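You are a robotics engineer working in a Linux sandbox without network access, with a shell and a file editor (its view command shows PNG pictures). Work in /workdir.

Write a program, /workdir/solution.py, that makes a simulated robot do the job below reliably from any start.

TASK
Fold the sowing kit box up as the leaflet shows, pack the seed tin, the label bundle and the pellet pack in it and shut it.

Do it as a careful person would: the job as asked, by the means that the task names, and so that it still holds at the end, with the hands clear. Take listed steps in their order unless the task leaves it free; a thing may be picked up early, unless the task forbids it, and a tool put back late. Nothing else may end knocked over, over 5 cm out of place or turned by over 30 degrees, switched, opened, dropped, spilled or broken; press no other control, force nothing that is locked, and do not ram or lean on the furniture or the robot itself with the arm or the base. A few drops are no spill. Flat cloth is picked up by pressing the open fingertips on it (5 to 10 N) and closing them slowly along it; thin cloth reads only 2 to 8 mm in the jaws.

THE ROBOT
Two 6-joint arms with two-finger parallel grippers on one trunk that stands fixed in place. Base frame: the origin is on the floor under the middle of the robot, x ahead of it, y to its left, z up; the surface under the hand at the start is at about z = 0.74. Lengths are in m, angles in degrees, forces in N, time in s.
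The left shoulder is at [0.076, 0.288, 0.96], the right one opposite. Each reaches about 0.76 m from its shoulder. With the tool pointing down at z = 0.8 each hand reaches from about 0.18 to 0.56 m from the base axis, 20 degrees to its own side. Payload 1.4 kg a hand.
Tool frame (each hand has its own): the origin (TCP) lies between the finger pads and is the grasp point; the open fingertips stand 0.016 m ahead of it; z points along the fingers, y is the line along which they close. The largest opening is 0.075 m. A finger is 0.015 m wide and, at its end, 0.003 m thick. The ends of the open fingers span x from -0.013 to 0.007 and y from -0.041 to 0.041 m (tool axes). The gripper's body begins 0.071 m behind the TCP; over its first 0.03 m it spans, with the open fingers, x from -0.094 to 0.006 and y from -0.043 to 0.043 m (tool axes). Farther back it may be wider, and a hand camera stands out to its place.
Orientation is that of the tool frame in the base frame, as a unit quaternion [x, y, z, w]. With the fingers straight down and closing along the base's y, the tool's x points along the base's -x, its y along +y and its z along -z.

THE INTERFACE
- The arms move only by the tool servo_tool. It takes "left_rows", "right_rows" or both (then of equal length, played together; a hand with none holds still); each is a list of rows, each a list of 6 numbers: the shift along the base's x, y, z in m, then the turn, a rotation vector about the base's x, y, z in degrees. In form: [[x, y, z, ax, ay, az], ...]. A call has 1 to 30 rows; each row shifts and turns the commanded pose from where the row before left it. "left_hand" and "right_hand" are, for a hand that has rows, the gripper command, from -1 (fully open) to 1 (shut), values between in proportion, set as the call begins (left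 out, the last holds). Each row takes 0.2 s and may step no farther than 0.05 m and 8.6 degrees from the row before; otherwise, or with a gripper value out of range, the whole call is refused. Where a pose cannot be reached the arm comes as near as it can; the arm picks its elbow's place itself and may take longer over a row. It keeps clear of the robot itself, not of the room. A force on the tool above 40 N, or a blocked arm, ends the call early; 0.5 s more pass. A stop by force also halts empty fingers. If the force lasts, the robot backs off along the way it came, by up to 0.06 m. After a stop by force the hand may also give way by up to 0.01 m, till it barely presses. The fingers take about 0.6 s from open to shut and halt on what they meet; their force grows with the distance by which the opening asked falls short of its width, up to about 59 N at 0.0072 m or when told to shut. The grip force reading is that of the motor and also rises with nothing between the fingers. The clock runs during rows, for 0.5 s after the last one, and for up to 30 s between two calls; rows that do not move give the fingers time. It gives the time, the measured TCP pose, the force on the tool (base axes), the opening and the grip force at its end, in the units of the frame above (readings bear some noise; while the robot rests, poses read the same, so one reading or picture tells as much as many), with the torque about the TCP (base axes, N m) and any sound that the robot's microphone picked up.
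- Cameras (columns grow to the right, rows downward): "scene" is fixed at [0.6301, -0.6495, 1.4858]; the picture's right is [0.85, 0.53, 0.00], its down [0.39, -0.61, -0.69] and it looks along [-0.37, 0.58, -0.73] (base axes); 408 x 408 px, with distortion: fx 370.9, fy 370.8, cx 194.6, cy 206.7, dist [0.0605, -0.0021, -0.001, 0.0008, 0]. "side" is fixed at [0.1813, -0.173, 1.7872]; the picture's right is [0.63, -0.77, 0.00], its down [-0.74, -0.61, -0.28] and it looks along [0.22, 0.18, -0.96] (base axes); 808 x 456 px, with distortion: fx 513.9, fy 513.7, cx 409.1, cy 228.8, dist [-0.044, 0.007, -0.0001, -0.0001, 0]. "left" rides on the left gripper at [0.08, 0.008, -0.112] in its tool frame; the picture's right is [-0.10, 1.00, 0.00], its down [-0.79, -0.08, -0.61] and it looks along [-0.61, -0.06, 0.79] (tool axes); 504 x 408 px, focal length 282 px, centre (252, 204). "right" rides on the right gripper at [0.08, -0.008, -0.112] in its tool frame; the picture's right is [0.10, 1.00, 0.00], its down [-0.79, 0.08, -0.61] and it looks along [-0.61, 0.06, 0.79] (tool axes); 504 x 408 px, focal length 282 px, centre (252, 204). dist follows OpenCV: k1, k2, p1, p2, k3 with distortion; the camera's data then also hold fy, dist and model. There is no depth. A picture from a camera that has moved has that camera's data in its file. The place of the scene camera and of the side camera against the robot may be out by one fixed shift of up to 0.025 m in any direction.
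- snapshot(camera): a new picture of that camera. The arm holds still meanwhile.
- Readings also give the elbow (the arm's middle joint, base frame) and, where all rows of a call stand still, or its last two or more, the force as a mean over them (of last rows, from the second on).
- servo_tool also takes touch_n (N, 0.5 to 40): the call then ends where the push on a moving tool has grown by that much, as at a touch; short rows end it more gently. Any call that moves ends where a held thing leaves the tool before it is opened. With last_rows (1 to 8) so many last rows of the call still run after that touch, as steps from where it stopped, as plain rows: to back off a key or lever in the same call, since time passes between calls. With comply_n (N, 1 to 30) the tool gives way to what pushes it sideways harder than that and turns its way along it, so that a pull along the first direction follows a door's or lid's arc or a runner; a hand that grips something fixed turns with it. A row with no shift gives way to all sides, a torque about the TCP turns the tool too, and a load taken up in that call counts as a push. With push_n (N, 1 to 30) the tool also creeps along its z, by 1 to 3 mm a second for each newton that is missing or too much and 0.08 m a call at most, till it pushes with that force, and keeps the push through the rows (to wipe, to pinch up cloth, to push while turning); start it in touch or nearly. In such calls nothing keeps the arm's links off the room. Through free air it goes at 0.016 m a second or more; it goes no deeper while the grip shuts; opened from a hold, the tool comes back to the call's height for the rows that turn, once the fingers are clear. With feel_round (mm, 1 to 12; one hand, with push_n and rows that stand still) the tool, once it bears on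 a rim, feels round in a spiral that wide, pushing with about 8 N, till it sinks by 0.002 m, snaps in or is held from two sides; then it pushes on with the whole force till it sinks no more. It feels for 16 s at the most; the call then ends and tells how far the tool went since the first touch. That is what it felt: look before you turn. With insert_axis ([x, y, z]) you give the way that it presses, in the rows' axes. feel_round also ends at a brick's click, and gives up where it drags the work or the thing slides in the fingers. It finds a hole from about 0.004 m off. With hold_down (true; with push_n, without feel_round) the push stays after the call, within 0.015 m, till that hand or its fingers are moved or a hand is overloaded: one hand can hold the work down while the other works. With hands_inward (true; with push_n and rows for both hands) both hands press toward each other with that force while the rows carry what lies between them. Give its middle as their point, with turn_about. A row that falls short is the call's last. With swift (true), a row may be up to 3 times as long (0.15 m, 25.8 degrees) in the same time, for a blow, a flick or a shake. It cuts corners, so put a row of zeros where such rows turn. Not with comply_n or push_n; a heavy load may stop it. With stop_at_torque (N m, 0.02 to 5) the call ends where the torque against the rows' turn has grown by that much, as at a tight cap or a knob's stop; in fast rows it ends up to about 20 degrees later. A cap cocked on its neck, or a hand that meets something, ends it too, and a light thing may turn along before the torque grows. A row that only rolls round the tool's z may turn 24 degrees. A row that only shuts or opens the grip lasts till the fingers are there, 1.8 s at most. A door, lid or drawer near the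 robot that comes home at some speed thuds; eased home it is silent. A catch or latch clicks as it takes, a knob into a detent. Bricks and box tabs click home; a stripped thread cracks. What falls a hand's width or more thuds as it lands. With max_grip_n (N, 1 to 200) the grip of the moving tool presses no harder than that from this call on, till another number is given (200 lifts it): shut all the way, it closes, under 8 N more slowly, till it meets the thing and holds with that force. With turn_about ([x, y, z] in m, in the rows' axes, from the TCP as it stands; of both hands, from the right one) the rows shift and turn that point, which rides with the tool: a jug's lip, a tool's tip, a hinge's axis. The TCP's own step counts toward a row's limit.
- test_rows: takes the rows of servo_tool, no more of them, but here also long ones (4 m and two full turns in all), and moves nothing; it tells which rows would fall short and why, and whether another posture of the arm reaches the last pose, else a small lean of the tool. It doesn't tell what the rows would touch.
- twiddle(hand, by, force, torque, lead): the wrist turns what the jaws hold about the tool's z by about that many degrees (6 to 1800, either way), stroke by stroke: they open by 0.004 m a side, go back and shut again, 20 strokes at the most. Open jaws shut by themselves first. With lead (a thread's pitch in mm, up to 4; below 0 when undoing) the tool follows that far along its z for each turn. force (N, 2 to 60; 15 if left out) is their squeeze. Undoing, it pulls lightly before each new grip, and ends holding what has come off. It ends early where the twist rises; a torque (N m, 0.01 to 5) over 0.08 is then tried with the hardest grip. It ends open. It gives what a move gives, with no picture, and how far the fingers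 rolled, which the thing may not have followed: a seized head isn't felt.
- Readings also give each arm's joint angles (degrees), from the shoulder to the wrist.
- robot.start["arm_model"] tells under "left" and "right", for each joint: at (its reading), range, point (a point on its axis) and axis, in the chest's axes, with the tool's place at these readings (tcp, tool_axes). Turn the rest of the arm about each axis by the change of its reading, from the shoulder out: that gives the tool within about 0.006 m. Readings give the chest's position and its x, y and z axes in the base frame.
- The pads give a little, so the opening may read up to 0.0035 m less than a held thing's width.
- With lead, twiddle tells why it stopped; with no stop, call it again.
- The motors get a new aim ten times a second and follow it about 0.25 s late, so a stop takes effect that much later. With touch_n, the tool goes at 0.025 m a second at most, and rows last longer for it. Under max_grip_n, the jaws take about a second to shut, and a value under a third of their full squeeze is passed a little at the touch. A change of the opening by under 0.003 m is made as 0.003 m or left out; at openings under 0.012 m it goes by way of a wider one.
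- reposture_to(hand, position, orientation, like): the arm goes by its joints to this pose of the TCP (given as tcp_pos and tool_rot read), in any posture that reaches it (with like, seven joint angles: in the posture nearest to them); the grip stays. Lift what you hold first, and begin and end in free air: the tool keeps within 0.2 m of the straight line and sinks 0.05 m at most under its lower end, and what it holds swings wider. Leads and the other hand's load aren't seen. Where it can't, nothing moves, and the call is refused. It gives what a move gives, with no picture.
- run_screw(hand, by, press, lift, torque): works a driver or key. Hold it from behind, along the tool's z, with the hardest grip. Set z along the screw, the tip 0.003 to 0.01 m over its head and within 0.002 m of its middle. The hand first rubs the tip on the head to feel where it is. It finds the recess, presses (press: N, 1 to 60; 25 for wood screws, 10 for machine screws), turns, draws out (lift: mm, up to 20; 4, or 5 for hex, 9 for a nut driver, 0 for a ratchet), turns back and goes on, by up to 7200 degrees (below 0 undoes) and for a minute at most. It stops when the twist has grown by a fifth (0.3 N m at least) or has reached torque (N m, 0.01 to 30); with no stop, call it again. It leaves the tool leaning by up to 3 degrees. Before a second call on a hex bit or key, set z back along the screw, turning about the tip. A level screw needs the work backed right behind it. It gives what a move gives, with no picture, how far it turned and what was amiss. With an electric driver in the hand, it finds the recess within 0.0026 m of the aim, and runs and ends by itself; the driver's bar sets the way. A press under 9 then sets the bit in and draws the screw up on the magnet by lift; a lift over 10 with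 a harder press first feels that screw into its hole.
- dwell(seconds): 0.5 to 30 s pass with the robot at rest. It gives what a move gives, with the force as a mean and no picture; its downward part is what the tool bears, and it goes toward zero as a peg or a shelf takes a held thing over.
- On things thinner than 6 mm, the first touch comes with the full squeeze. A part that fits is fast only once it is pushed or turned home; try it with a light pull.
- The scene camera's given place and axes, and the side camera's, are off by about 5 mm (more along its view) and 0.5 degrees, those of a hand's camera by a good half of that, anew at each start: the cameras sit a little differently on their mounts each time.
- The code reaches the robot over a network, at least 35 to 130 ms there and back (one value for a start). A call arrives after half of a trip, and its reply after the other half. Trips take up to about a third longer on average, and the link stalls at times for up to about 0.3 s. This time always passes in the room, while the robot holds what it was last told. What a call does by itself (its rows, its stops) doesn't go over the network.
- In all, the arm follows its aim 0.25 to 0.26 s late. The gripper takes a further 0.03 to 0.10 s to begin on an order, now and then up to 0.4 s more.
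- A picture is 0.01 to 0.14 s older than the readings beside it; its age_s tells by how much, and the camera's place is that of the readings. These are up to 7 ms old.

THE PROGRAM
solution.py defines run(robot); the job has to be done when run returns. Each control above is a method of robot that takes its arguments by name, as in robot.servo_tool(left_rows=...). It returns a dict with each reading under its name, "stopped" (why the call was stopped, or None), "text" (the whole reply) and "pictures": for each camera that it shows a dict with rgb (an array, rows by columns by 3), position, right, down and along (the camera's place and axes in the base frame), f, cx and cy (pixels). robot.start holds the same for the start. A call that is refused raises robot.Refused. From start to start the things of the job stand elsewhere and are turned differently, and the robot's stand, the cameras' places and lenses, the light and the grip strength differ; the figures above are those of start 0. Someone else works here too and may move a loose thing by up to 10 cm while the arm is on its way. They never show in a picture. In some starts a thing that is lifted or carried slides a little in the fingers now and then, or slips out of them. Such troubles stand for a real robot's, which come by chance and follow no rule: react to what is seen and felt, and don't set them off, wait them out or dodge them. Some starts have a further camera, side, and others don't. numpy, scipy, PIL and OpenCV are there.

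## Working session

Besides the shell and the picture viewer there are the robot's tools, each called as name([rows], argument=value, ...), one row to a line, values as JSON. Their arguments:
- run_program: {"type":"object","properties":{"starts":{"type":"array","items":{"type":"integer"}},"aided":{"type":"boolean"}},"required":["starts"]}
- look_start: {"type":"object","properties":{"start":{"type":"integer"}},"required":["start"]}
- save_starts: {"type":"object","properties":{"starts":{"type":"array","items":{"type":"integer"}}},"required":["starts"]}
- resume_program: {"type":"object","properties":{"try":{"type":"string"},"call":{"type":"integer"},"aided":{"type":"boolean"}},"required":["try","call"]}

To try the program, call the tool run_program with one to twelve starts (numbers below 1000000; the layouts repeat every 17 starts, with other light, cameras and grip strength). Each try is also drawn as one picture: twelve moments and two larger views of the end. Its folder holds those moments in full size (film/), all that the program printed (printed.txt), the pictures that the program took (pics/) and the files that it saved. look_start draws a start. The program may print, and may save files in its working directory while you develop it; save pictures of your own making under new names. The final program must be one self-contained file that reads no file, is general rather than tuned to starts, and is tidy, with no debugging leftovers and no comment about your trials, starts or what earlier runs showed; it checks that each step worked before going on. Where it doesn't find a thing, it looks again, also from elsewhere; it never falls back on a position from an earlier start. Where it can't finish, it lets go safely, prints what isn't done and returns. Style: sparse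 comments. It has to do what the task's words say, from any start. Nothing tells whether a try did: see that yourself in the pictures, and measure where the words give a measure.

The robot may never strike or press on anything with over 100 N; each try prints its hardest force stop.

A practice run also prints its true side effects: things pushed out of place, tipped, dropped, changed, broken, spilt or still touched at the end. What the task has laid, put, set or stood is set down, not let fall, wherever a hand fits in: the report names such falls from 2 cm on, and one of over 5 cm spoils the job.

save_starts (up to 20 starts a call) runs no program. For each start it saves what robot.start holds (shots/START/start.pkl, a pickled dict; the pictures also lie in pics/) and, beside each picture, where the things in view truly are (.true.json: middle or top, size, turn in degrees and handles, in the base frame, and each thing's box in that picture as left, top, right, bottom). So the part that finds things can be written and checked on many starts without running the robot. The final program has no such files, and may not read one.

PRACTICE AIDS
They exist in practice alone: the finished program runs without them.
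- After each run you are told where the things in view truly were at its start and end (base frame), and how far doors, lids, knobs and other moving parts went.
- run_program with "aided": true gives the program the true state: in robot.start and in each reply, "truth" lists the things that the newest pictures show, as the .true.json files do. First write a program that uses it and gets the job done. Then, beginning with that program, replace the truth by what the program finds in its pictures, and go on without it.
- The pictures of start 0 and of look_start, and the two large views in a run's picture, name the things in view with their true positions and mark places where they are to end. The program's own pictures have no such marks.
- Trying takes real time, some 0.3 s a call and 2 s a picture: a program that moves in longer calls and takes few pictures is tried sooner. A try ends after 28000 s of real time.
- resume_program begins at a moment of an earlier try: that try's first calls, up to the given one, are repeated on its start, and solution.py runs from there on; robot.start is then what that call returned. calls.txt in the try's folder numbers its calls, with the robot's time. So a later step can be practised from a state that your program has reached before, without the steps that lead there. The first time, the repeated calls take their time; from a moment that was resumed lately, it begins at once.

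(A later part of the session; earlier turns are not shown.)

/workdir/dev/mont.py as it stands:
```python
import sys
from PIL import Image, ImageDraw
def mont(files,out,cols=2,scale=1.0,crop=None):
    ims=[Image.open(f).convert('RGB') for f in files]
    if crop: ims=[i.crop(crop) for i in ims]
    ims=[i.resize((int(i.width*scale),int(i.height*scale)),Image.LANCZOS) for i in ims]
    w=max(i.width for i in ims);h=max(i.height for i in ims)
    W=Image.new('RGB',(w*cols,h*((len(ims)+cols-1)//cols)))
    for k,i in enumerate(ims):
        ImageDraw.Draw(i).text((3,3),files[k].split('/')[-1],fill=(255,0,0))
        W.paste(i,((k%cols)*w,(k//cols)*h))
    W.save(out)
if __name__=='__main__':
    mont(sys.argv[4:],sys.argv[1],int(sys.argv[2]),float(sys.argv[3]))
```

View /workdir/pics/m.png

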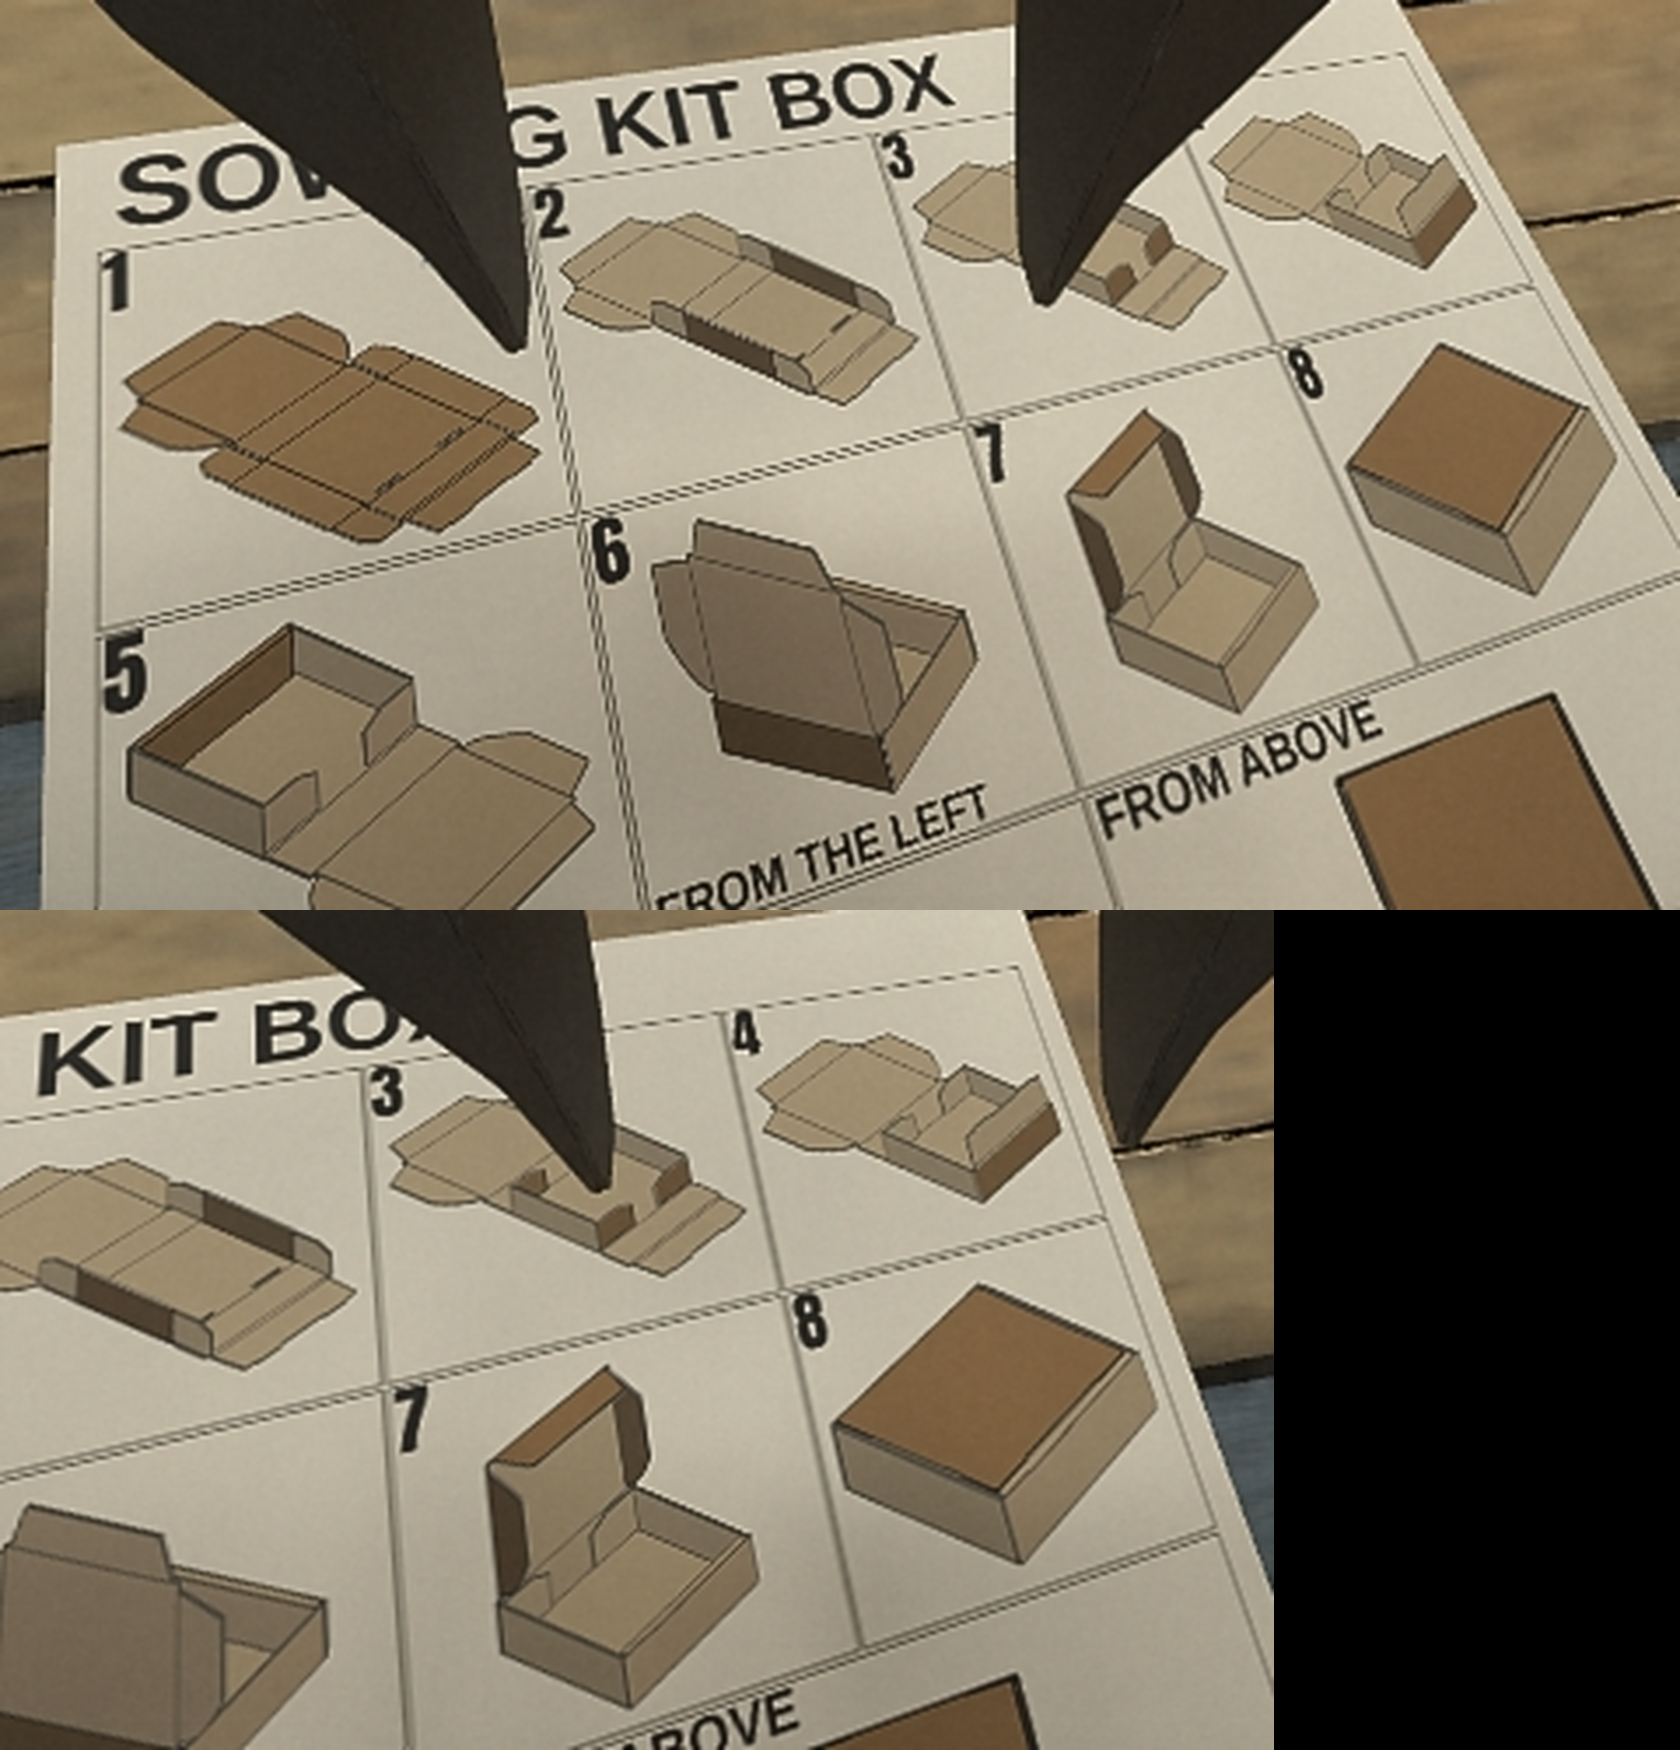

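View /workdir/runs/002_start0/film.png

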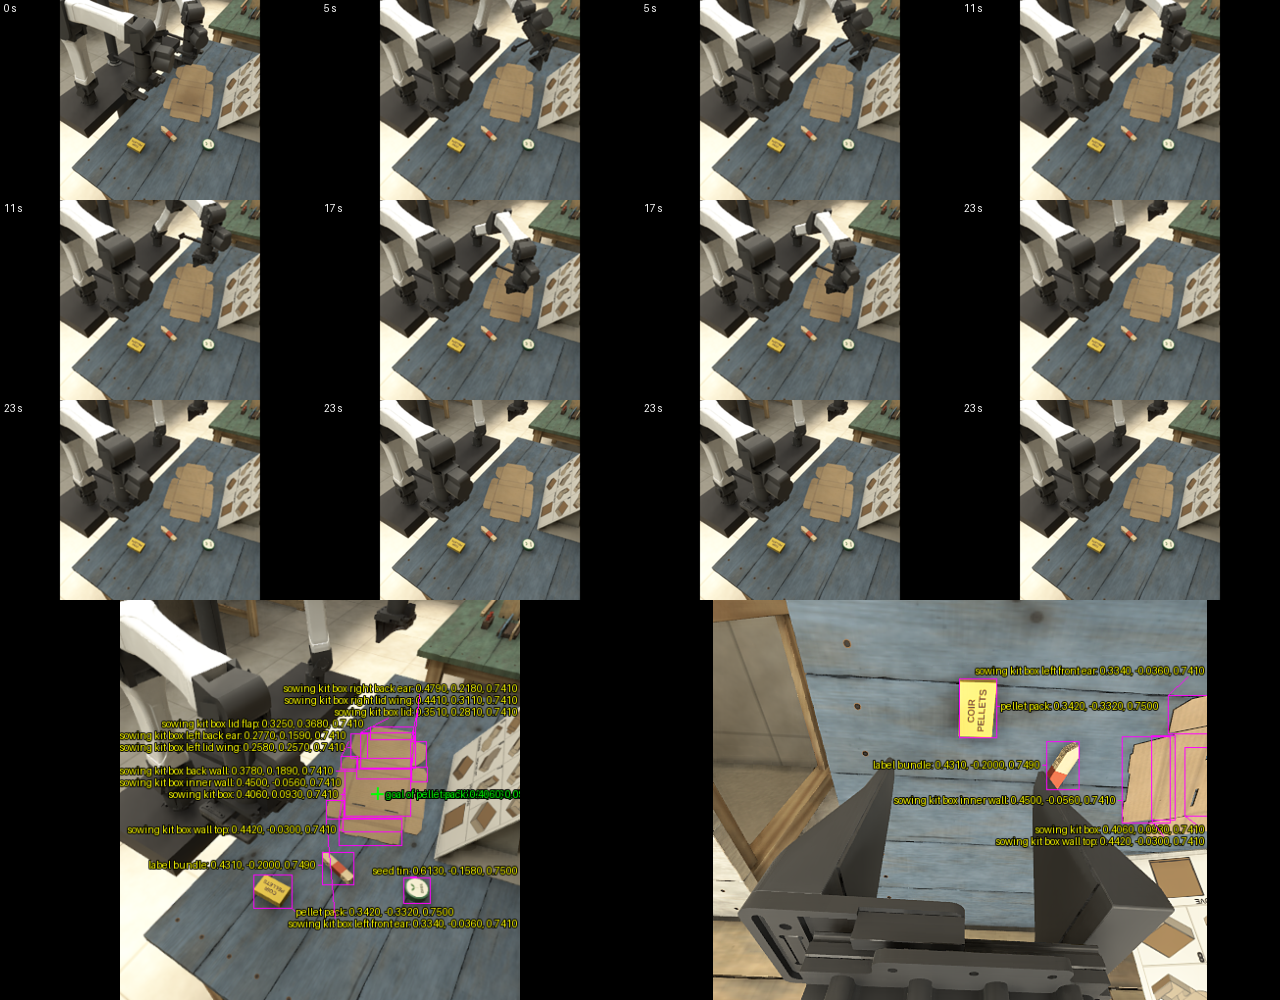

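```bash
cd /workdir; cat > dev/geo.py <<'E'
import json,glob,numpy as np
from scipy.optimize import least_squares
np.set_printoptions(precision=4,suppress=True,linewidth=150)
D=[]
for s in range(17):
    th={}
    for f in glob.glob(f'shots/{s}/pics/*.true.json'):
        for t in json.load(open(f))['things']: th[t['name']]=t
    pts={}
    for n,t in th.items():
        if 'moves' in t:
            n=n[15:]
            pts[n+' c']=t['centre'][:2];pts[n+' p']=t['pivot'][:2]
            if 'handles' in t: pts[n+' h']=t['handles'][0][:2]
    pts['base']=th['sowing kit box']['centre'][:2]
    pts['inside']=th['sowing kit box inside']['top'][:2]
    D.append((th['sowing kit box'],pts))
names=sorted({k for _,p in D for k in p})
pose=np.array([[*b['centre'][:2],np.radians(b['yaw'])] for b,_ in D])
R=lambda a:np.array([[np.cos(a),-np.sin(a)],[np.sin(a),np.cos(a)]])
for it in range(20):
    M={n:np.mean([R(-pose[i,2])@(np.array(p[n])-pose[i,:2]) for i,(_,p) in enumerate(D) if n in p],0) for n in names}
    for n in('lid p','back wall p','front wall p','wall top p','inner wall p','base','lid c'): M[n][0]=0
    M['base'][:]=0
    for i,(_,p) in enumerate(D):
        pose[i]=least_squares(lambda x:np.concatenate([R(x[2])@M[n]+x[:2]-p[n] for n in p]),pose[i]).x
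for n in names: print(n,M[n], sum(n in p for _,p in D))
print(np.c_[pose[:,:2],np.degrees(pose[:,2])])
json.dump(pose.tolist(),open('dev/poses.json','w'))
E
python3 dev/geo.py
cat > dev/kin0.py <<'E'
import pickle,numpy as np
from scipy.spatial.transform import Rotation as Rot
np.set_printoptions(precision=4,suppress=True,linewidth=150)
for s in (0,1,5):
  d=pickle.load(open(f'shots/{s}/start.pkl','rb'))
  for h in('left','right'):
    m=d['arm_model'][h]
    P=np.array(m['point']);A=np.array(m['axis'],float);tcp=np.array(m['tcp']);T=np.array(m['tool_axes']).T
    ref=np.array([0,0,0,90,90,90,0.])
    for j in range(7):
        if j==2: continue
        R=Rot.from_rotvec(A[j]/np.linalg.norm(A[j])*np.radians(ref[j]-m['at'][j])).as_matrix()
        p=P[j].copy()
        P[j+1:]=(P[j+1:]-p)@R.T+p;A[j+1:]=A[j+1:]@R.T;tcp=R@(tcp-p)+p;T=R@T
    print(s,h);print(np.c_[P,A]);print(tcp);print(T)
E
python3 dev/kin0.py
```

```text
back wall c [0.     0.1006] 17
back wall p [0.     0.0765] 17
base [0. 0.] 17
front wall c [ 0.0001 -0.101 ] 17
front wall p [ 0.     -0.0766] 17
inner wall c [ 0.0002 -0.1553] 15
inner wall h [ 0.0001 -0.1708] 15
inner wall p [ 0.     -0.1315] 15
inside [-0.      0.0016] 17
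left back ear c [-0.1054  0.1   ] 17
left back ear h [-0.0958  0.1205] 17
left back ear p [-0.1063  0.073 ] 17
left front ear c [-0.1056 -0.1026] 16
left front ear h [-0.0957 -0.1253] 16
left front ear p [-0.1062 -0.0735] 16
left lid wing c [-0.0954  0.1992] 14
left lid wing h [-0.1091  0.2103] 14
left lid wing p [-0.0771  0.1962] 14
left side c [-0.1057 -0.0002] 17
left side p [-0.0815 -0.0003] 17
lid c [0.     0.1963] 13
lid flap c [-0.0001  0.2871] 2
lid flap h [-0.0005  0.2996] 2
lid flap p [-0.0002  0.2676] 2
lid p [0.     0.1243] 13
right back ear c [0.1053 0.1001] 15
right back ear h [0.1012 0.1207] 15
right back ear p [0.1062 0.0733] 15
right front ear c [ 0.1056 -0.1025] 10
right front ear h [ 0.1013 -0.1253] 10
right front ear p [ 0.1064 -0.0733] 10
right lid wing c [0.0948 0.1993] 1
right lid wing h [0.1086 0.2103] 1
right lid wing p [0.0766 0.1962] 1
right side c [ 0.1056 -0.0002] 17
right side p [ 0.0815 -0.0001] 17
wall top c [ 0.0002 -0.1282] 16
wall top p [ 0.     -0.1247] 16
[[  0.4062   0.0927  16.4122]
 [  0.3852   0.115   42.8622]
 [  0.3679   0.2412  -3.4851]
 [  0.3246   0.2191 -13.7607]
 [  0.3956   0.1261  -3.8579]
 [  0.4177   0.2501 -10.7707]
 [  0.4501   0.1487 -20.609 ]
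 [  0.4129   0.3003  26.8587]
 [  0.3129   0.2424 -22.2258]
 [  0.4298   0.2098 -14.5786]
 [  0.4562   0.1749   2.4665]
 [  0.4964   0.1335  13.0901]
 [  0.3744   0.1207   1.5419]
 [  0.4591   0.1486  18.4227]
 [  0.3351   0.2436  11.1021]
 [  0.3826   0.1032 -13.3794]
 [  0.3422   0.1279 166.9157]]
0 left
[[ 0.06    0.3    -0.0409  0.      0.     -1.    ]
 [ 0.08    0.3    -0.      0.      1.      0.    ]
 [ 0.08    0.3    -0.      0.      0.      0.    ]
 [ 0.08    0.2999  0.264   0.      1.      0.    ]
 [ 0.325   0.2999  0.324   0.      1.     -0.    ]
 [ 0.3645  0.3     0.2499  1.     -0.     -0.    ]
 [ 0.3251  0.3     0.2147  0.      0.0001  1.    ]]
[0.281  0.3    0.0837]
[[-1.      0.     -0.    ]
 [ 0.0001  1.     -0.0001]
 [ 0.     -0.0001 -1.    ]]
0 right
[[ 0.06   -0.3    -0.0409  0.      0.      1.    ]
 [ 0.08   -0.3    -0.     -0.      1.      0.    ]
 [ 0.08   -0.3    -0.      0.      0.      0.    ]
 [ 0.0799 -0.2999  0.264  -0.      1.      0.    ]
 [ 0.3249 -0.3     0.324  -0.      1.     -0.    ]
 [ 0.3645 -0.3     0.25   -1.     -0.     -0.    ]
 [ 0.325  -0.3     0.2147  0.      0.0001 -1.    ]]
[ 0.281  -0.3     0.0837]
[[-1.      0.0001  0.    ]
 [ 0.0001  1.      0.0001]
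 [-0.      0.0001 -1.    ]]
1 left
[[ 0.06    0.3    -0.0409  0.      0.     -1.    ]
 [ 0.08    0.3    -0.     -0.0001  1.      0.    ]
 [ 0.08    0.3    -0.      0.      0.      0.    ]
 [ 0.08    0.2999  0.264  -0.0001  1.     -0.    ]
 [ 0.325   0.3     0.3241 -0.0001  1.     -0.    ]
 [ 0.3645  0.3     0.2501  1.      0.0001  0.0001]
 [ 0.325   0.3     0.2148 -0.0001  0.      1.    ]]
[0.2809 0.2999 0.0837]
[[-1.     -0.      0.0001]
 [-0.      1.     -0.    ]
 [-0.0001 -0.     -1.    ]]
1 right
[[ 0.06   -0.3    -0.0409  0.      0.      1.    ]
 [ 0.0799 -0.3    -0.     -0.0001  1.      0.    ]
 [ 0.0799 -0.3    -0.      0.      0.      0.    ]
 [ 0.08   -0.3     0.264  -0.0001  1.      0.    ]
 [ 0.3249 -0.3     0.324  -0.0001  1.     -0.    ]
 [ 0.3644 -0.3     0.25   -1.     -0.0001  0.    ]
 [ 0.325  -0.3     0.2147 -0.     -0.0001 -1.    ]]
[ 0.281  -0.3     0.0837]
[[-1.     -0.0001 -0.    ]
 [-0.0001  1.     -0.0001]
 [ 0.0001 -0.0001 -1.    ]]
5 left
[[ 0.06    0.3    -0.0409  0.      0.     -1.    ]
 [ 0.08    0.3     0.      0.      1.      0.    ]
 [ 0.08    0.3     0.      0.      0.      0.    ]
 [ 0.08    0.2999  0.264   0.      1.      0.    ]
 [ 0.325   0.2999  0.324   0.      1.      0.    ]
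 [ 0.3646  0.3     0.25    1.     -0.      0.    ]
 [ 0.325   0.3     0.2147  0.      0.      1.    ]]
[0.281  0.3    0.0837]
[[-1.     -0.0001 -0.    ]
 [-0.0001  1.     -0.    ]
 [ 0.     -0.0001 -1.    ]]
5 right
[[ 0.06   -0.3    -0.0409  0.      0.      1.    ]
 [ 0.08   -0.3     0.      0.0001  1.      0.    ]
 [ 0.08   -0.3     0.      0.      0.      0.    ]
 [ 0.0799 -0.3     0.264   0.0001  1.     -0.    ]
 [ 0.325  -0.3     0.324   0.0001  1.      0.    ]
 [ 0.3645 -0.3     0.25   -1.      0.0001 -0.0001]
 [ 0.325  -0.3     0.2147  0.0001  0.0001 -1.    ]]
[ 0.281  -0.3     0.0837]
[[-1.      0.0001  0.0001]
 [ 0.0001  1.      0.0001]
 [-0.0001  0.0001 -1.    ]]
```

```bash
cd /workdir; cat > dev/lib0.py <<'E'
import numpy as np, time, pickle, cv2
from scipy.spatial.transform import Rotation as Rot
from scipy.optimize import least_squares
from PIL import Image
np.set_printoptions(precision=4,suppress=True,linewidth=170)
DOWN=np.diag([-1.,1,-1])
HANDS=('left','right')
def rot(axis,deg):
    v={'x':[1,0,0],'y':[0,1,0],'z':[0,0,1]}[axis] if isinstance(axis,str) else np.array(axis)/np.linalg.norm(axis)
    return Rot.from_rotvec(np.array(v,float)*np.radians(deg)).as_matrix()
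def rv(R): return Rot.from_matrix(R).as_rotvec(degrees=True)
def unit(v):
    v=np.array(v,float);return v/np.linalg.norm(v)
def frame(z,x):
    z=unit(z);x=np.array(x,float);x=unit(x-z*(x@z));return np.c_[x,np.cross(z,x),z]
class Bot:
    def __init__(s,robot):
        s.robot=robot;s.r=robot.start;s.log=[];s.n=0;s.truth={}
        s.cmd={h:s.pose(h) for h in HANDS};s.note(s.r)
    def note(s,r):
        s.r=r
        t=r.get('truth')
        if t:
            if isinstance(t,dict): t=t.get('things',t)
            s.fresh={x['name'].replace('sowing kit box ',''):x for x in t}
            s.truth.update(s.fresh)
        return r
    def pose(s,h): return np.array(s.r[h+'_tcp_pos']),Rot.from_quat(s.r[h+'_tool_rot']).as_matrix()
    def angles(s):
        return ' '.join(f"{n}={t['now']:.0f}" for n,t in s.fresh.items() if 'now' in t and abs(t['now'])>0.6)
    def box(s):
        b=s.truth['sowing kit box'];return np.array(b['centre']),b['yaw'],b['tilt']
    def path(s,paths,step=0.03,turn=7,tag='',quiet=False,**k):
        rows={}
        N=max(len(p) for p in paths.values())
        paths={h:list(p)+[p[-1]]*(N-len(p)) for h,p in paths.items()}
        cur=dict(s.cmd);rows={h:[] for h in paths}
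        for i in range(N):
            seg={}
            for h,p in paths.items():
                q,R=p[i];R=cur[h][1] if R is None else R
                seg[h]=(np.array(q)-cur[h][0],rv(R@cur[h][1].T));cur[h]=(np.array(q,float),R)
            n=int(max(1,*[np.ceil(np.linalg.norm(d)/step-1e-6) for d,w in seg.values()],*[np.ceil(np.linalg.norm(w)/turn-1e-6) for d,w in seg.values()]))
            for h,(d,w) in seg.items(): rows[h]+=[[*map(float,d/n),*map(float,w/n)]]*n
        n=len(next(iter(rows.values())))
        for a in range(0,n,30):
            r=s.note(s.robot.servo_tool(**{h+'_rows':v[a:a+30] for h,v in rows.items()},**k));s.n+=1
            if r['stopped']: break
        for h in paths: s.cmd[h]=s.pose(h) if r['stopped'] else cur[h]
        if not quiet:
          for h in paths:
            p,R=s.pose(h)
            print(f"#{s.n} {tag} {h[0]} p{p} err{np.round((p-cur[h][0])*1e3,1)} {np.round(rv(R@cur[h][1].T),1)} F{r[h+'_force']} w{r[h+'_width']}",r['stopped'] or '',r.get('sound',''))
        return r
    def go(s,h,p,R=None,**k): return s.path({h:[(p,R)]},**k)
    def by(s,h,d,**k): return s.go(h,s.cmd[h][0]+d,**k)
    def snap(s,c,name=None):
        r=s.note(s.robot.snapshot(camera=c));s.n+=1
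        s.log.append((c,name,{k:v for k,v in r.items() if k!='text'}))
        if name: Image.fromarray(r['pictures'][c]['rgb']).save(name+'.png')
        return r['pictures'][c]
    def save(s): pickle.dump(s.log,open('log.pkl','wb'))
E
cat > dev/e1.py <<'E'
def run(robot):
    b=Bot(robot)
    print(type(robot.start['truth']))
    b.go('right',[0.3,-0.4,1.0],DOWN)
    k=0
    for (x,y,z,t,yaw) in [(0.33,0.1,1.05,-15,0),(0.33,0.28,1.05,-15,0),(0.35,0.3,0.9,-15,20),(0.40,0.3,0.88,-15,20),(0.42,0.18,0.88,-15,20),(0.45,0.0,0.9,-10,0),(0.33,0.0,0.88,-15,0),(0.3,0.15,0.88,-15,0),
        (0.40,0.1,0.95,0,-60),(0.40,0.0,0.9,0,-110),(0.40,0.2,0.95,0,60),(0.42,0.1,0.93,30,0),(0.42,0.1,0.85,30,-40),(0.36,0.1,0.80,0,-40),(0.36,0.1,0.80,0,40),(0.4,0.1,0.95,0,0)]:
        b.go('left',[x,y,z],rot('z',yaw)@rot('y',-t)@DOWN);b.snap('left',f'l{k:02d}');k+=1
    b.go('left',[0.25,0.45,1.0],DOWN);b.snap('side','side');b.snap('scene','scene')
    k=0
    for (x,y,z,t,yaw) in [(0.35,0.0,1.0,0,30),(0.38,0.05,0.9,0,30),(0.38,0.05,0.9,0,90),(0.38,0.05,0.9,0,-30),(0.42,0.1,0.9,30,45),(0.42,0.15,0.82,30,45),(0.33,0.0,0.8,0,45),(0.3,0.05,0.85,-15,45),(0.35,0.0,1.0,0,30)]:
        b.go('right',[x,y,z],rot('z',yaw)@rot('y',-t)@DOWN);b.snap('right',f'r{k:02d}');k+=1
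    print(b.r['text'])
    b.go('right',[0.3,-0.4,1.0],DOWN)
    print(b.r.keys(), b.r.get('truth'))
    b.save()
E
cat dev/lib0.py dev/e1.py > solution.py
```

```text
(no output)
```

run_program(starts=[0], aided=true)

```text
start 0: the program ran to its end; ended at 70 s after 55 calls; force stops 0; side effects: none; picture: runs/003_start0/film.png
truly, at the start (base frame, m): sowing kit box middle [0.406, 0.093, 0.741], turned 16.0 degrees; seed tin middle [0.613, -0.158, 0.75], turned 118.0 degrees; sowing kit box inside top [0.406, 0.094, 0.743], turned 16.0 degrees; label bundle middle [0.431, -0.2, 0.749], turned -17.0 degrees; pellet pack middle [0.342, -0.332, 0.75], turned -178.0 degrees; sowing kit box left side middle [0.305, 0.063, 0.741], turned to -0.0 degrees (shut 90.0, open 0.0); sowing kit box left back ear middle [0.277, 0.159, 0.741], turned to 0.0 degrees (shut 90.0, open 0.0); sowing kit box left front ear middle [0.334, -0.036, 0.741], turned to -0.0 degrees (shut 90.0, open 0.0); sowing kit box back wall middle [0.378, 0.189, 0.741], turned to -0.0 degrees (shut 90.0, open 0.0); sowing kit box front wall middle [0.435, -0.004, 0.741], turned to -0.0 degrees (shut 90.0, open 0.0); sowing kit box wall top middle [0.442, -0.03, 0.741], turned to -0.0 degrees (shut 90.0, open 0.0); sowing kit box inner wall middle [0.45, -0.056, 0.741], turned to 0.0 degrees (shut 90.0, open 0.0); sowing kit box right side middle [0.508, 0.122, 0.741], turned to -0.0 degrees (shut 90.0, open 0.0); sowing kit box left lid wing middle [0.258, 0.257, 0.741], turned to 0.0 degrees (shut 90.0, open 0.0); sowing kit box lid middle [0.351, 0.281, 0.741], turned to 0.0 degrees (shut 90.0, open 0.0); sowing kit box right back ear middle [0.479, 0.218, 0.741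], turned to 0.0 degrees (shut 90.0, open 0.0)
truly, at the end (base frame, m): sowing kit box middle [0.406, 0.092, 0.741], turned 16.0 degrees; seed tin middle [0.613, -0.158, 0.75], turned 118.0 degrees; sowing kit box inside top [0.406, 0.094, 0.743], turned 16.0 degrees; label bundle middle [0.431, -0.2, 0.749], turned -17.0 degrees; pellet pack middle [0.342, -0.332, 0.75], turned -178.0 degrees; sowing kit box lid flap middle [0.325, 0.368, 0.741], turned to -0.0 degrees (shut 90.0, open 0.0); sowing kit box left lid wing middle [0.259, 0.256, 0.741], turned to 0.0 degrees (shut 90.0, open 0.0); sowing kit box lid middle [0.351, 0.281, 0.741], turned to 0.0 degrees (shut 90.0, open 0.0); sowing kit box right lid wing middle [0.441, 0.31, 0.741], turned to -0.0 degrees (shut 90.0, open 0.0); sowing kit box left back ear middle [0.277, 0.158, 0.742], turned to 0.0 degrees (shut 90.0, open 0.0); sowing kit box back wall middle [0.378, 0.189, 0.742], turned to -0.0 degrees (shut 90.0, open 0.0); sowing kit box right back ear middle [0.479, 0.218, 0.742], turned to 0.0 degrees (shut 90.0, open 0.0); sowing kit box left side middle [0.305, 0.062, 0.742], turned to 0.0 degrees (shut 90.0, open 0.0)
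truly, parts that move: sowing kit box left side turns from 90 (shut) to 0 (open) degrees: -0 at the start, -0 to -0 on the way, 0 at the end; sowing kit box left back ear turns from 90 (shut) to 0 (open) degrees: 0 at the start, 0 to 0 on the way, 0 at the end; sowing kit box left front ear turns from 90 (shut) to 0 (open) degrees: -0 at the start, -0 to -0 on the way, 0 at the end; sowing kit box back wall turns from 90 (shut) to 0 (open) degrees: -0 at the start, -0 to -0 on the way, -0 at the end; sowing kit box front wall turns from 90 (shut) to 0 (open) degrees: -0 at the start, -0 to -0 on the way, 0 at the end; sowing kit box wall top turns from 90 (shut) to 0 (open) degrees: -0 at the start, -0 to -0 on the way, -0 at the end; sowing kit box inner wall turns from 90 (shut) to 0 (open) degrees: 0 at the start, 0 to 0 on the way, -0 at the end; sowing kit box right side turns from 90 (shut) to 0 (open) degrees: -0 at the start, -0 to -0 on the way, 0 at the end
_force', 'right_joint angles', 'right_elbow', "right joints allow a turn about the tool's z of", 'chest position', 'chest axes', 'truth', 'pictures']) [{'name': 'sowing kit box', 'centre': [0.406, 0.092, 0.741], 'size': [0.163, 0.153, 0.003], 'yaw': 16.0, 'tilt': 0, 'foot_top_z': [0.74, 0.743]}, {'name': 'seed tin', 'centre': [0.613, -0.158, 0.75], 'size': [0.053, 0.053, 0.02], 'yaw': 118.0, 'tilt': 0, 'foot_top_z': [0.74, 0.76]}, {'name': 'sowing kit box inside', 'top': [0.406, 0.094, 0.743], 'size': [0.136, 0.116], 'yaw': 16.0}, {'name': 'label bundle', 'centre': [0.431, -0.2, 0.749], 'size': [0.1, 0.02, 0.018], 'yaw': -17.0, 'tilt': 0, 'foot_top_z': [0.74, 0.758]}, {'name': 'pellet pack', 'centre': [0.342, -0.332, 0.75], 'size': [0.07, 0.045, 0.02], 'yaw': -178.0, 'tilt': 0, 'foot_top_z': [0.74, 0.76]},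 {'name': 'sowing kit box lid flap', 'centre': [0.325, 0.368, 0.741], 'handles': [[0.321, 0.38, 0.741]], 'moves': 'turns', 'axis': [0.96, 0.28, 0.0], 'pivot': [0.331, 0.349, 0.741], 'now': -0.0, 'shut_open': [90.0, 0.0]}, {'name': 'sowing kit box left lid wing', 'centre': [0.259, 0.256, 0.741], 'handles': [[0.242, 0.263, 0.741]], 'moves': 'turns', 'axis': [-0.28, 0.96, 0.0], 'pivot': [0.277, 0.259, 0.741], 'now': 0.0, 'shut_open': [90.0, 0.0]}, {'name': 'sowing kit box lid', 'centre': [0.351, 0.281, 0.741], 'moves': 'turns', 'axis': [0.96, 0.28, 0.0], 'pivot': [0.371, 0.212, 0.741], 'now': 0.0, 'shut_open': [90.0, 0.0]}, {'name': 'sowing kit box right lid wing', 'centre': [0.441, 0.31, 0.741], 'handles': [[0.451, 0.325, 0.741]], 'moves': 'turns', 'axis': [0.28, -0.96, 0.0], 'pivot': [0.425, 0.302, 0.741], 'now': -0.0, 'shut_open': [90.0, 0.0]}, {'name': 'sowing kit box left back ear', 'centre': [0.277, 0.158, 0.742], 'handles': [[0.28, 0.181, 0.742]], 'moves': 'turns', 'axis': [0.96, 0.28, 0.0], 'pivot': [0.284, 0.132, 0.742], 'now': 0.0, 'shut_open': [90.0, 0.0]}, {'name': 'sowing kit box back wall', 'centre': [0.378, 0.189, 0.742], 'moves': 'turns', 'axis': [0.96, 0.28, 0.0], 'pivot': [0.385, 0.166, 0.742], 'now': -0.0, 'shut_open': [90.0, 0.0]}, {'name': 'sowing kit box right back ear', 'centre': [0.479, 0.218, 0.742], 'handles': [[0.469, 0.237, 0.742]], 'moves': 'turns', 'axis': [0.96, 0.28, 0.0], 'pivot': [0.488, 0.193, 0.742], 'now': 0.0, 'shut_open': [90.0, 0.0]}, {'name': 'sowing kit box left side', 'centre': [0.305, 0.062, 0.742], 'moves': 'turns', 'axis': [-0.28, 0.96, 0.0], 'pivot': [0.328, 0.069, 0.741], 'now': 0.0, 'shut_open': [90.0, 0.0]}]
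```

```bash
cd /workdir; grep '^#' runs/003_start0/printed.txt; python3 dev/mont.py pics/m.png 4 0.8 runs/003_start0/l??.png
```

```text
#1  r p[ 0.2981 -0.4003  1.0007] err[-1.9 -0.3  0.7] [-0.2  0.2 -0.2] F[0.9, -1.0, 0.6] w0.0751  
#2  l p[0.3257 0.0862 0.9889] err[ -4.3 -13.8 -61.1] [-0.3 -9.8 -0.2] F[-0.4, -0.4, -0.1] w0.0751  
#4  l p[0.3266 0.2647 0.987 ] err[ -3.4 -15.3 -63. ] [-0.3 -9.3  0. ] F[0.6, -0.8, 0.6] w0.0751  
#6  l p[0.3466 0.286  0.8389] err[ -3.4 -14.  -61.1] [ 3.  -9.5 -0.2] F[1.0, -0.2, 0.5] w0.0751  
#8  l p[0.3962 0.286  0.8181] err[ -3.8 -14.  -61.9] [ 3.  -9.5 -0.2] F[-1.8, -0.7, 0.6] w0.0751  
#10  l p[0.4157 0.1655 0.8192] err[ -4.3 -14.5 -60.8] [ 2.8 -9.4  0. ] F[-2.1, 0.8, 0.4] w0.0751  
#12  l p[ 0.4431 -0.0001  0.835 ] err[ -6.9  -0.1 -65. ] [-0.4 -9.2  1.5] F[2.4, -0.3, -0.6] w0.0751  
#14  l p[0.3235 0.0019 0.8157] err[ -6.5   1.9 -64.3] [ 0.1 -9.3  1.4] F[-1.2, 1.3, 0.4] w0.0751  
#16  l p[0.2922 0.1488 0.8164] err[ -7.8  -1.2 -63.6] [-0.  -9.   1.5] F[1.6, -0.3, 0.0] w0.0751  
#18  l p[0.3932 0.1001 0.8874] err[ -6.8   0.1 -62.6] [-8.3 -4.3  1.5] F[-1.4, 2.0, -0.6] w0.0751  
#20  l p[0.3927 0.0009 0.839 ] err[ -7.3   0.9 -61. ] [-8.6  3.1  1.6] F[-0.7, 0.3, -0.4] w0.0751  
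#22  l p[0.3935 0.1982 0.886 ] err[ -6.5  -1.8 -64. ] [ 7.5 -5.1  1.3] F[0.9, -0.9, -0.1] w0.0751  
#24  l p[0.4133 0.0998 0.8677] err[ -6.7  -0.2 -62.3] [-1.3 -9.3  1.3] F[1.1, -1.1, -0.3] w0.0751  
#26  l p[0.4126 0.0986 0.7897] err[ -7.4  -1.4 -60.3] [-6.9 -6.6  1.1] F[0.1, -0.2, 1.4] w0.0751  
#28  l p[0.381  0.0962 0.762 ] err[ 21.   -3.8 -38. ] [ -7.7 -12.2   1.6] F[1.7, 4.0, 11.5] w0.0747  
#30  l p[0.3412 0.1019 0.7606] err[-18.8   1.9 -39.4] [ 5.  -4.3 -0.8] F[-5.6, 2.7, 15.5] w0.0744  
#32  l p[0.3925 0.1003 0.8852] err[ -7.5   0.3 -64.8] [-0.6 -9.1  1.4] F[-1.2, -0.6, -0.7] w0.0751  
#34  l p[0.2436 0.4493 0.9371] err[ -6.4  -0.7 -62.9] [-0.3 -9.2  1.5] F[-1.1, -2.1, -1.1] w0.0751  
#37  r p[ 0.3392 -0.0761  0.9993] err[-10.8 -76.1  -0.7] [ 0.5 -0.6 -5.7] F[-0.9, -1.3, -1.0] w0.0751  
#39  r p[ 0.3702 -0.028   0.8995] err[ -9.8 -78.   -0.5] [ 0.3 -0.3 -5.8] F[-2.2, -2.4, 0.5] w0.0751  
#41  r p[ 0.3698 -0.0272  0.8973] err[-10.2 -77.2  -2.7] [ 0.  0. -6.] F[2.8, 1.9, -0.2] w0.0751  
#43  r p[ 0.3684 -0.0258  0.8967] err[-11.6 -75.8  -3.3] [-0.4 -0.  -5.5] F[-0.1, 0.9, 0.6] w0.0751  
#45  r p[0.41   0.0227 0.8963] err[-10.  -77.3  -3.7] [ 1.8  1.9 -5.3] F[1.4, 1.5, 0.8] w0.0751  
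#47  r p[0.4087 0.0734 0.819 ] err[-11.3 -76.6  -1. ] [ 2.1  1.9 -5. ] F[-1.4, -2.1, 0.0] w0.0751  
#49  r p[ 0.3189 -0.0758  0.7969] err[-11.1 -75.8  -3.1] [ 0.2  0.2 -6. ] F[0.7, -0.4, -0.4] w0.0751  
#51  r p[ 0.2905 -0.0261  0.8496] err[ -9.5 -76.1  -0.4] [-0.9 -1.5 -5.4] F[-1.9, -3.0, -0.1] w0.0751  
#53  r p[ 0.3381 -0.0763  0.9974] err[-11.9 -76.3  -2.6] [-0.1  0.1 -5.5] F[-2.3, -1.9, -2.0] w0.0751  
#55  r p[ 0.2889 -0.4755  0.9987] err[-11.1 -75.5  -1.3] [-0.2 -0.2 -6. ] F[-2.5, 1.2, -1.9] w0.0751  
```

View /workdir/pics/m.png

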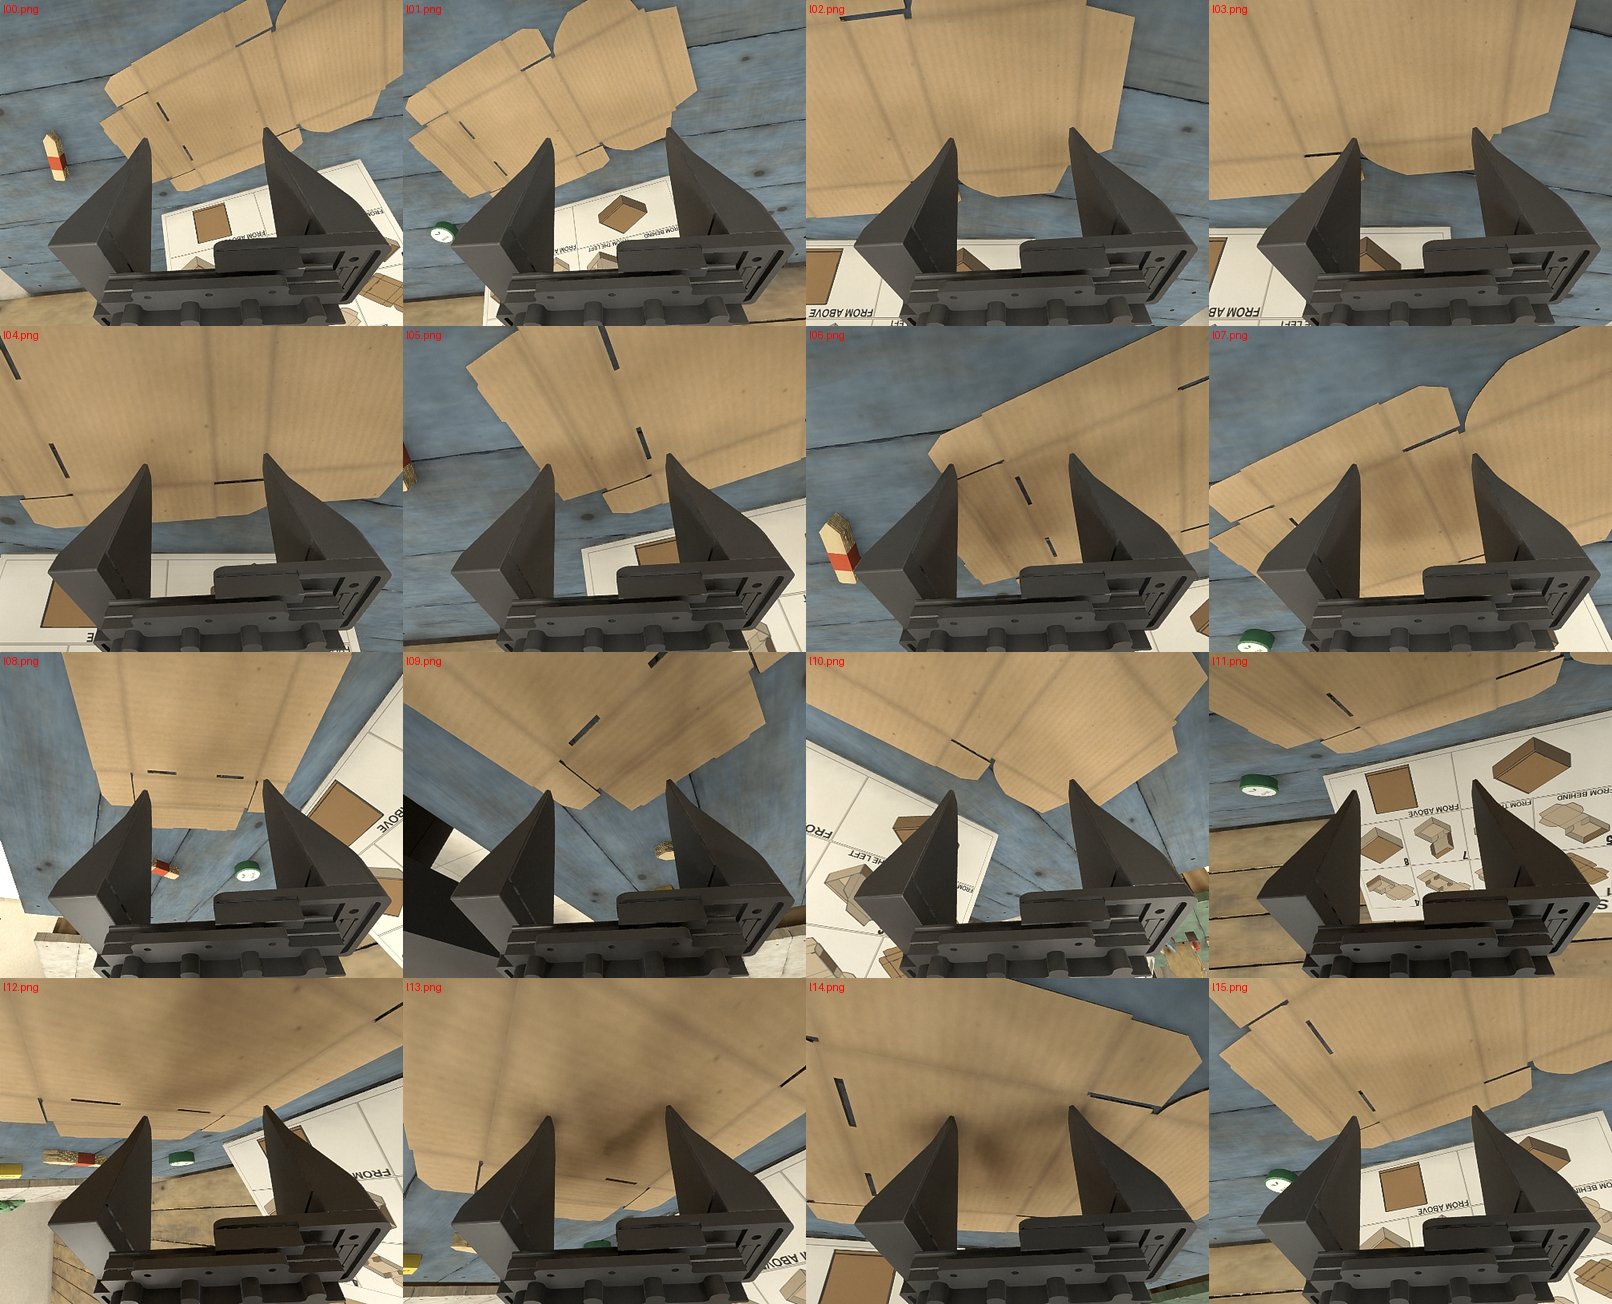

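```bash
cd /workdir; cat > dev/fit0.py <<'E'
import sys,pickle,json;sys.path.insert(0,'dev')
from lib0 import *
from scipy.ndimage import map_coordinates,gaussian_filter
def campose(p):
    R=np.c_[p['right'],p['down'],p['along']];U,_,V=np.linalg.svd(R);return np.array(p['position'],float),U@V
def project(p,P,t,R):
    c=(P-t)@R;x=c[:,0]/c[:,2];y=c[:,1]/c[:,2]
    if 'dist' in p:
        k1,k2,p1,p2,k3=p['dist'];r=x*x+y*y;g=1+k1*r+k2*r*r+k3*r**3
        x,y=x*g+2*p1*x*y+p2*(r+2*x*x),y*g+p1*(r+2*y*y)+2*p2*x*y
    return np.c_[p['f']*x+p['cx'],p.get('fy',p['f'])*y+p['cy']]
def ortho(p,t,R,bp,res=0.00025,z=0.743,X=(-0.15,0.15),Y=(-0.2,0.33)):
    xs=np.arange(*X,res);ys=np.arange(*Y,res)
    Yg,Xg=np.meshgrid(ys,xs)
    P=np.c_[Xg.ravel(),Yg.ravel(),np.zeros(Xg.size)]@rot('z',np.degrees(bp[2])).T+[bp[0],bp[1],z]
    uv=project(p,P,t,R)-0.5
    uv[((P-t)@R)[:,2]<0.01]=-10
    return cv2.remap(p['rgb'],uv[:,0].reshape(Xg.shape).astype('f4'),uv[:,1].reshape(Xg.shape).astype('f4'),cv2.INTER_CUBIC)
if __name__=='__main__':
    L=pickle.load(open('runs/003_start0/log.pkl','rb'));bp=json.load(open('dev/poses.json'))[0]
    out=[]
    for c,n,r in L:
        if n in('side','l01'):
            p=r['pictures'][c];o=ortho(p,*campose(p),bp,res=0.000333)
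            for x in np.arange(-0.14,0.15,0.02): cv2.line(o,(0,int(round((x+0.15)/0.000333))),(2000,int(round((x+0.15)/0.000333))),(255,255,255) if abs(x)>1e-6 else (255,0,0),1)
            for y in np.arange(-0.18,0.33,0.02): cv2.line(o,(int(round((y+0.2)/0.000333)),0),(int(round((y+0.2)/0.000333)),2000),(255,255,255) if abs(y)>1e-6 else (255,0,0),1)
            out.append(o)
    Image.fromarray(np.vstack(out)).save('pics/m.png')
E
python3 dev/fit0.py
```

```text
(no output)
```

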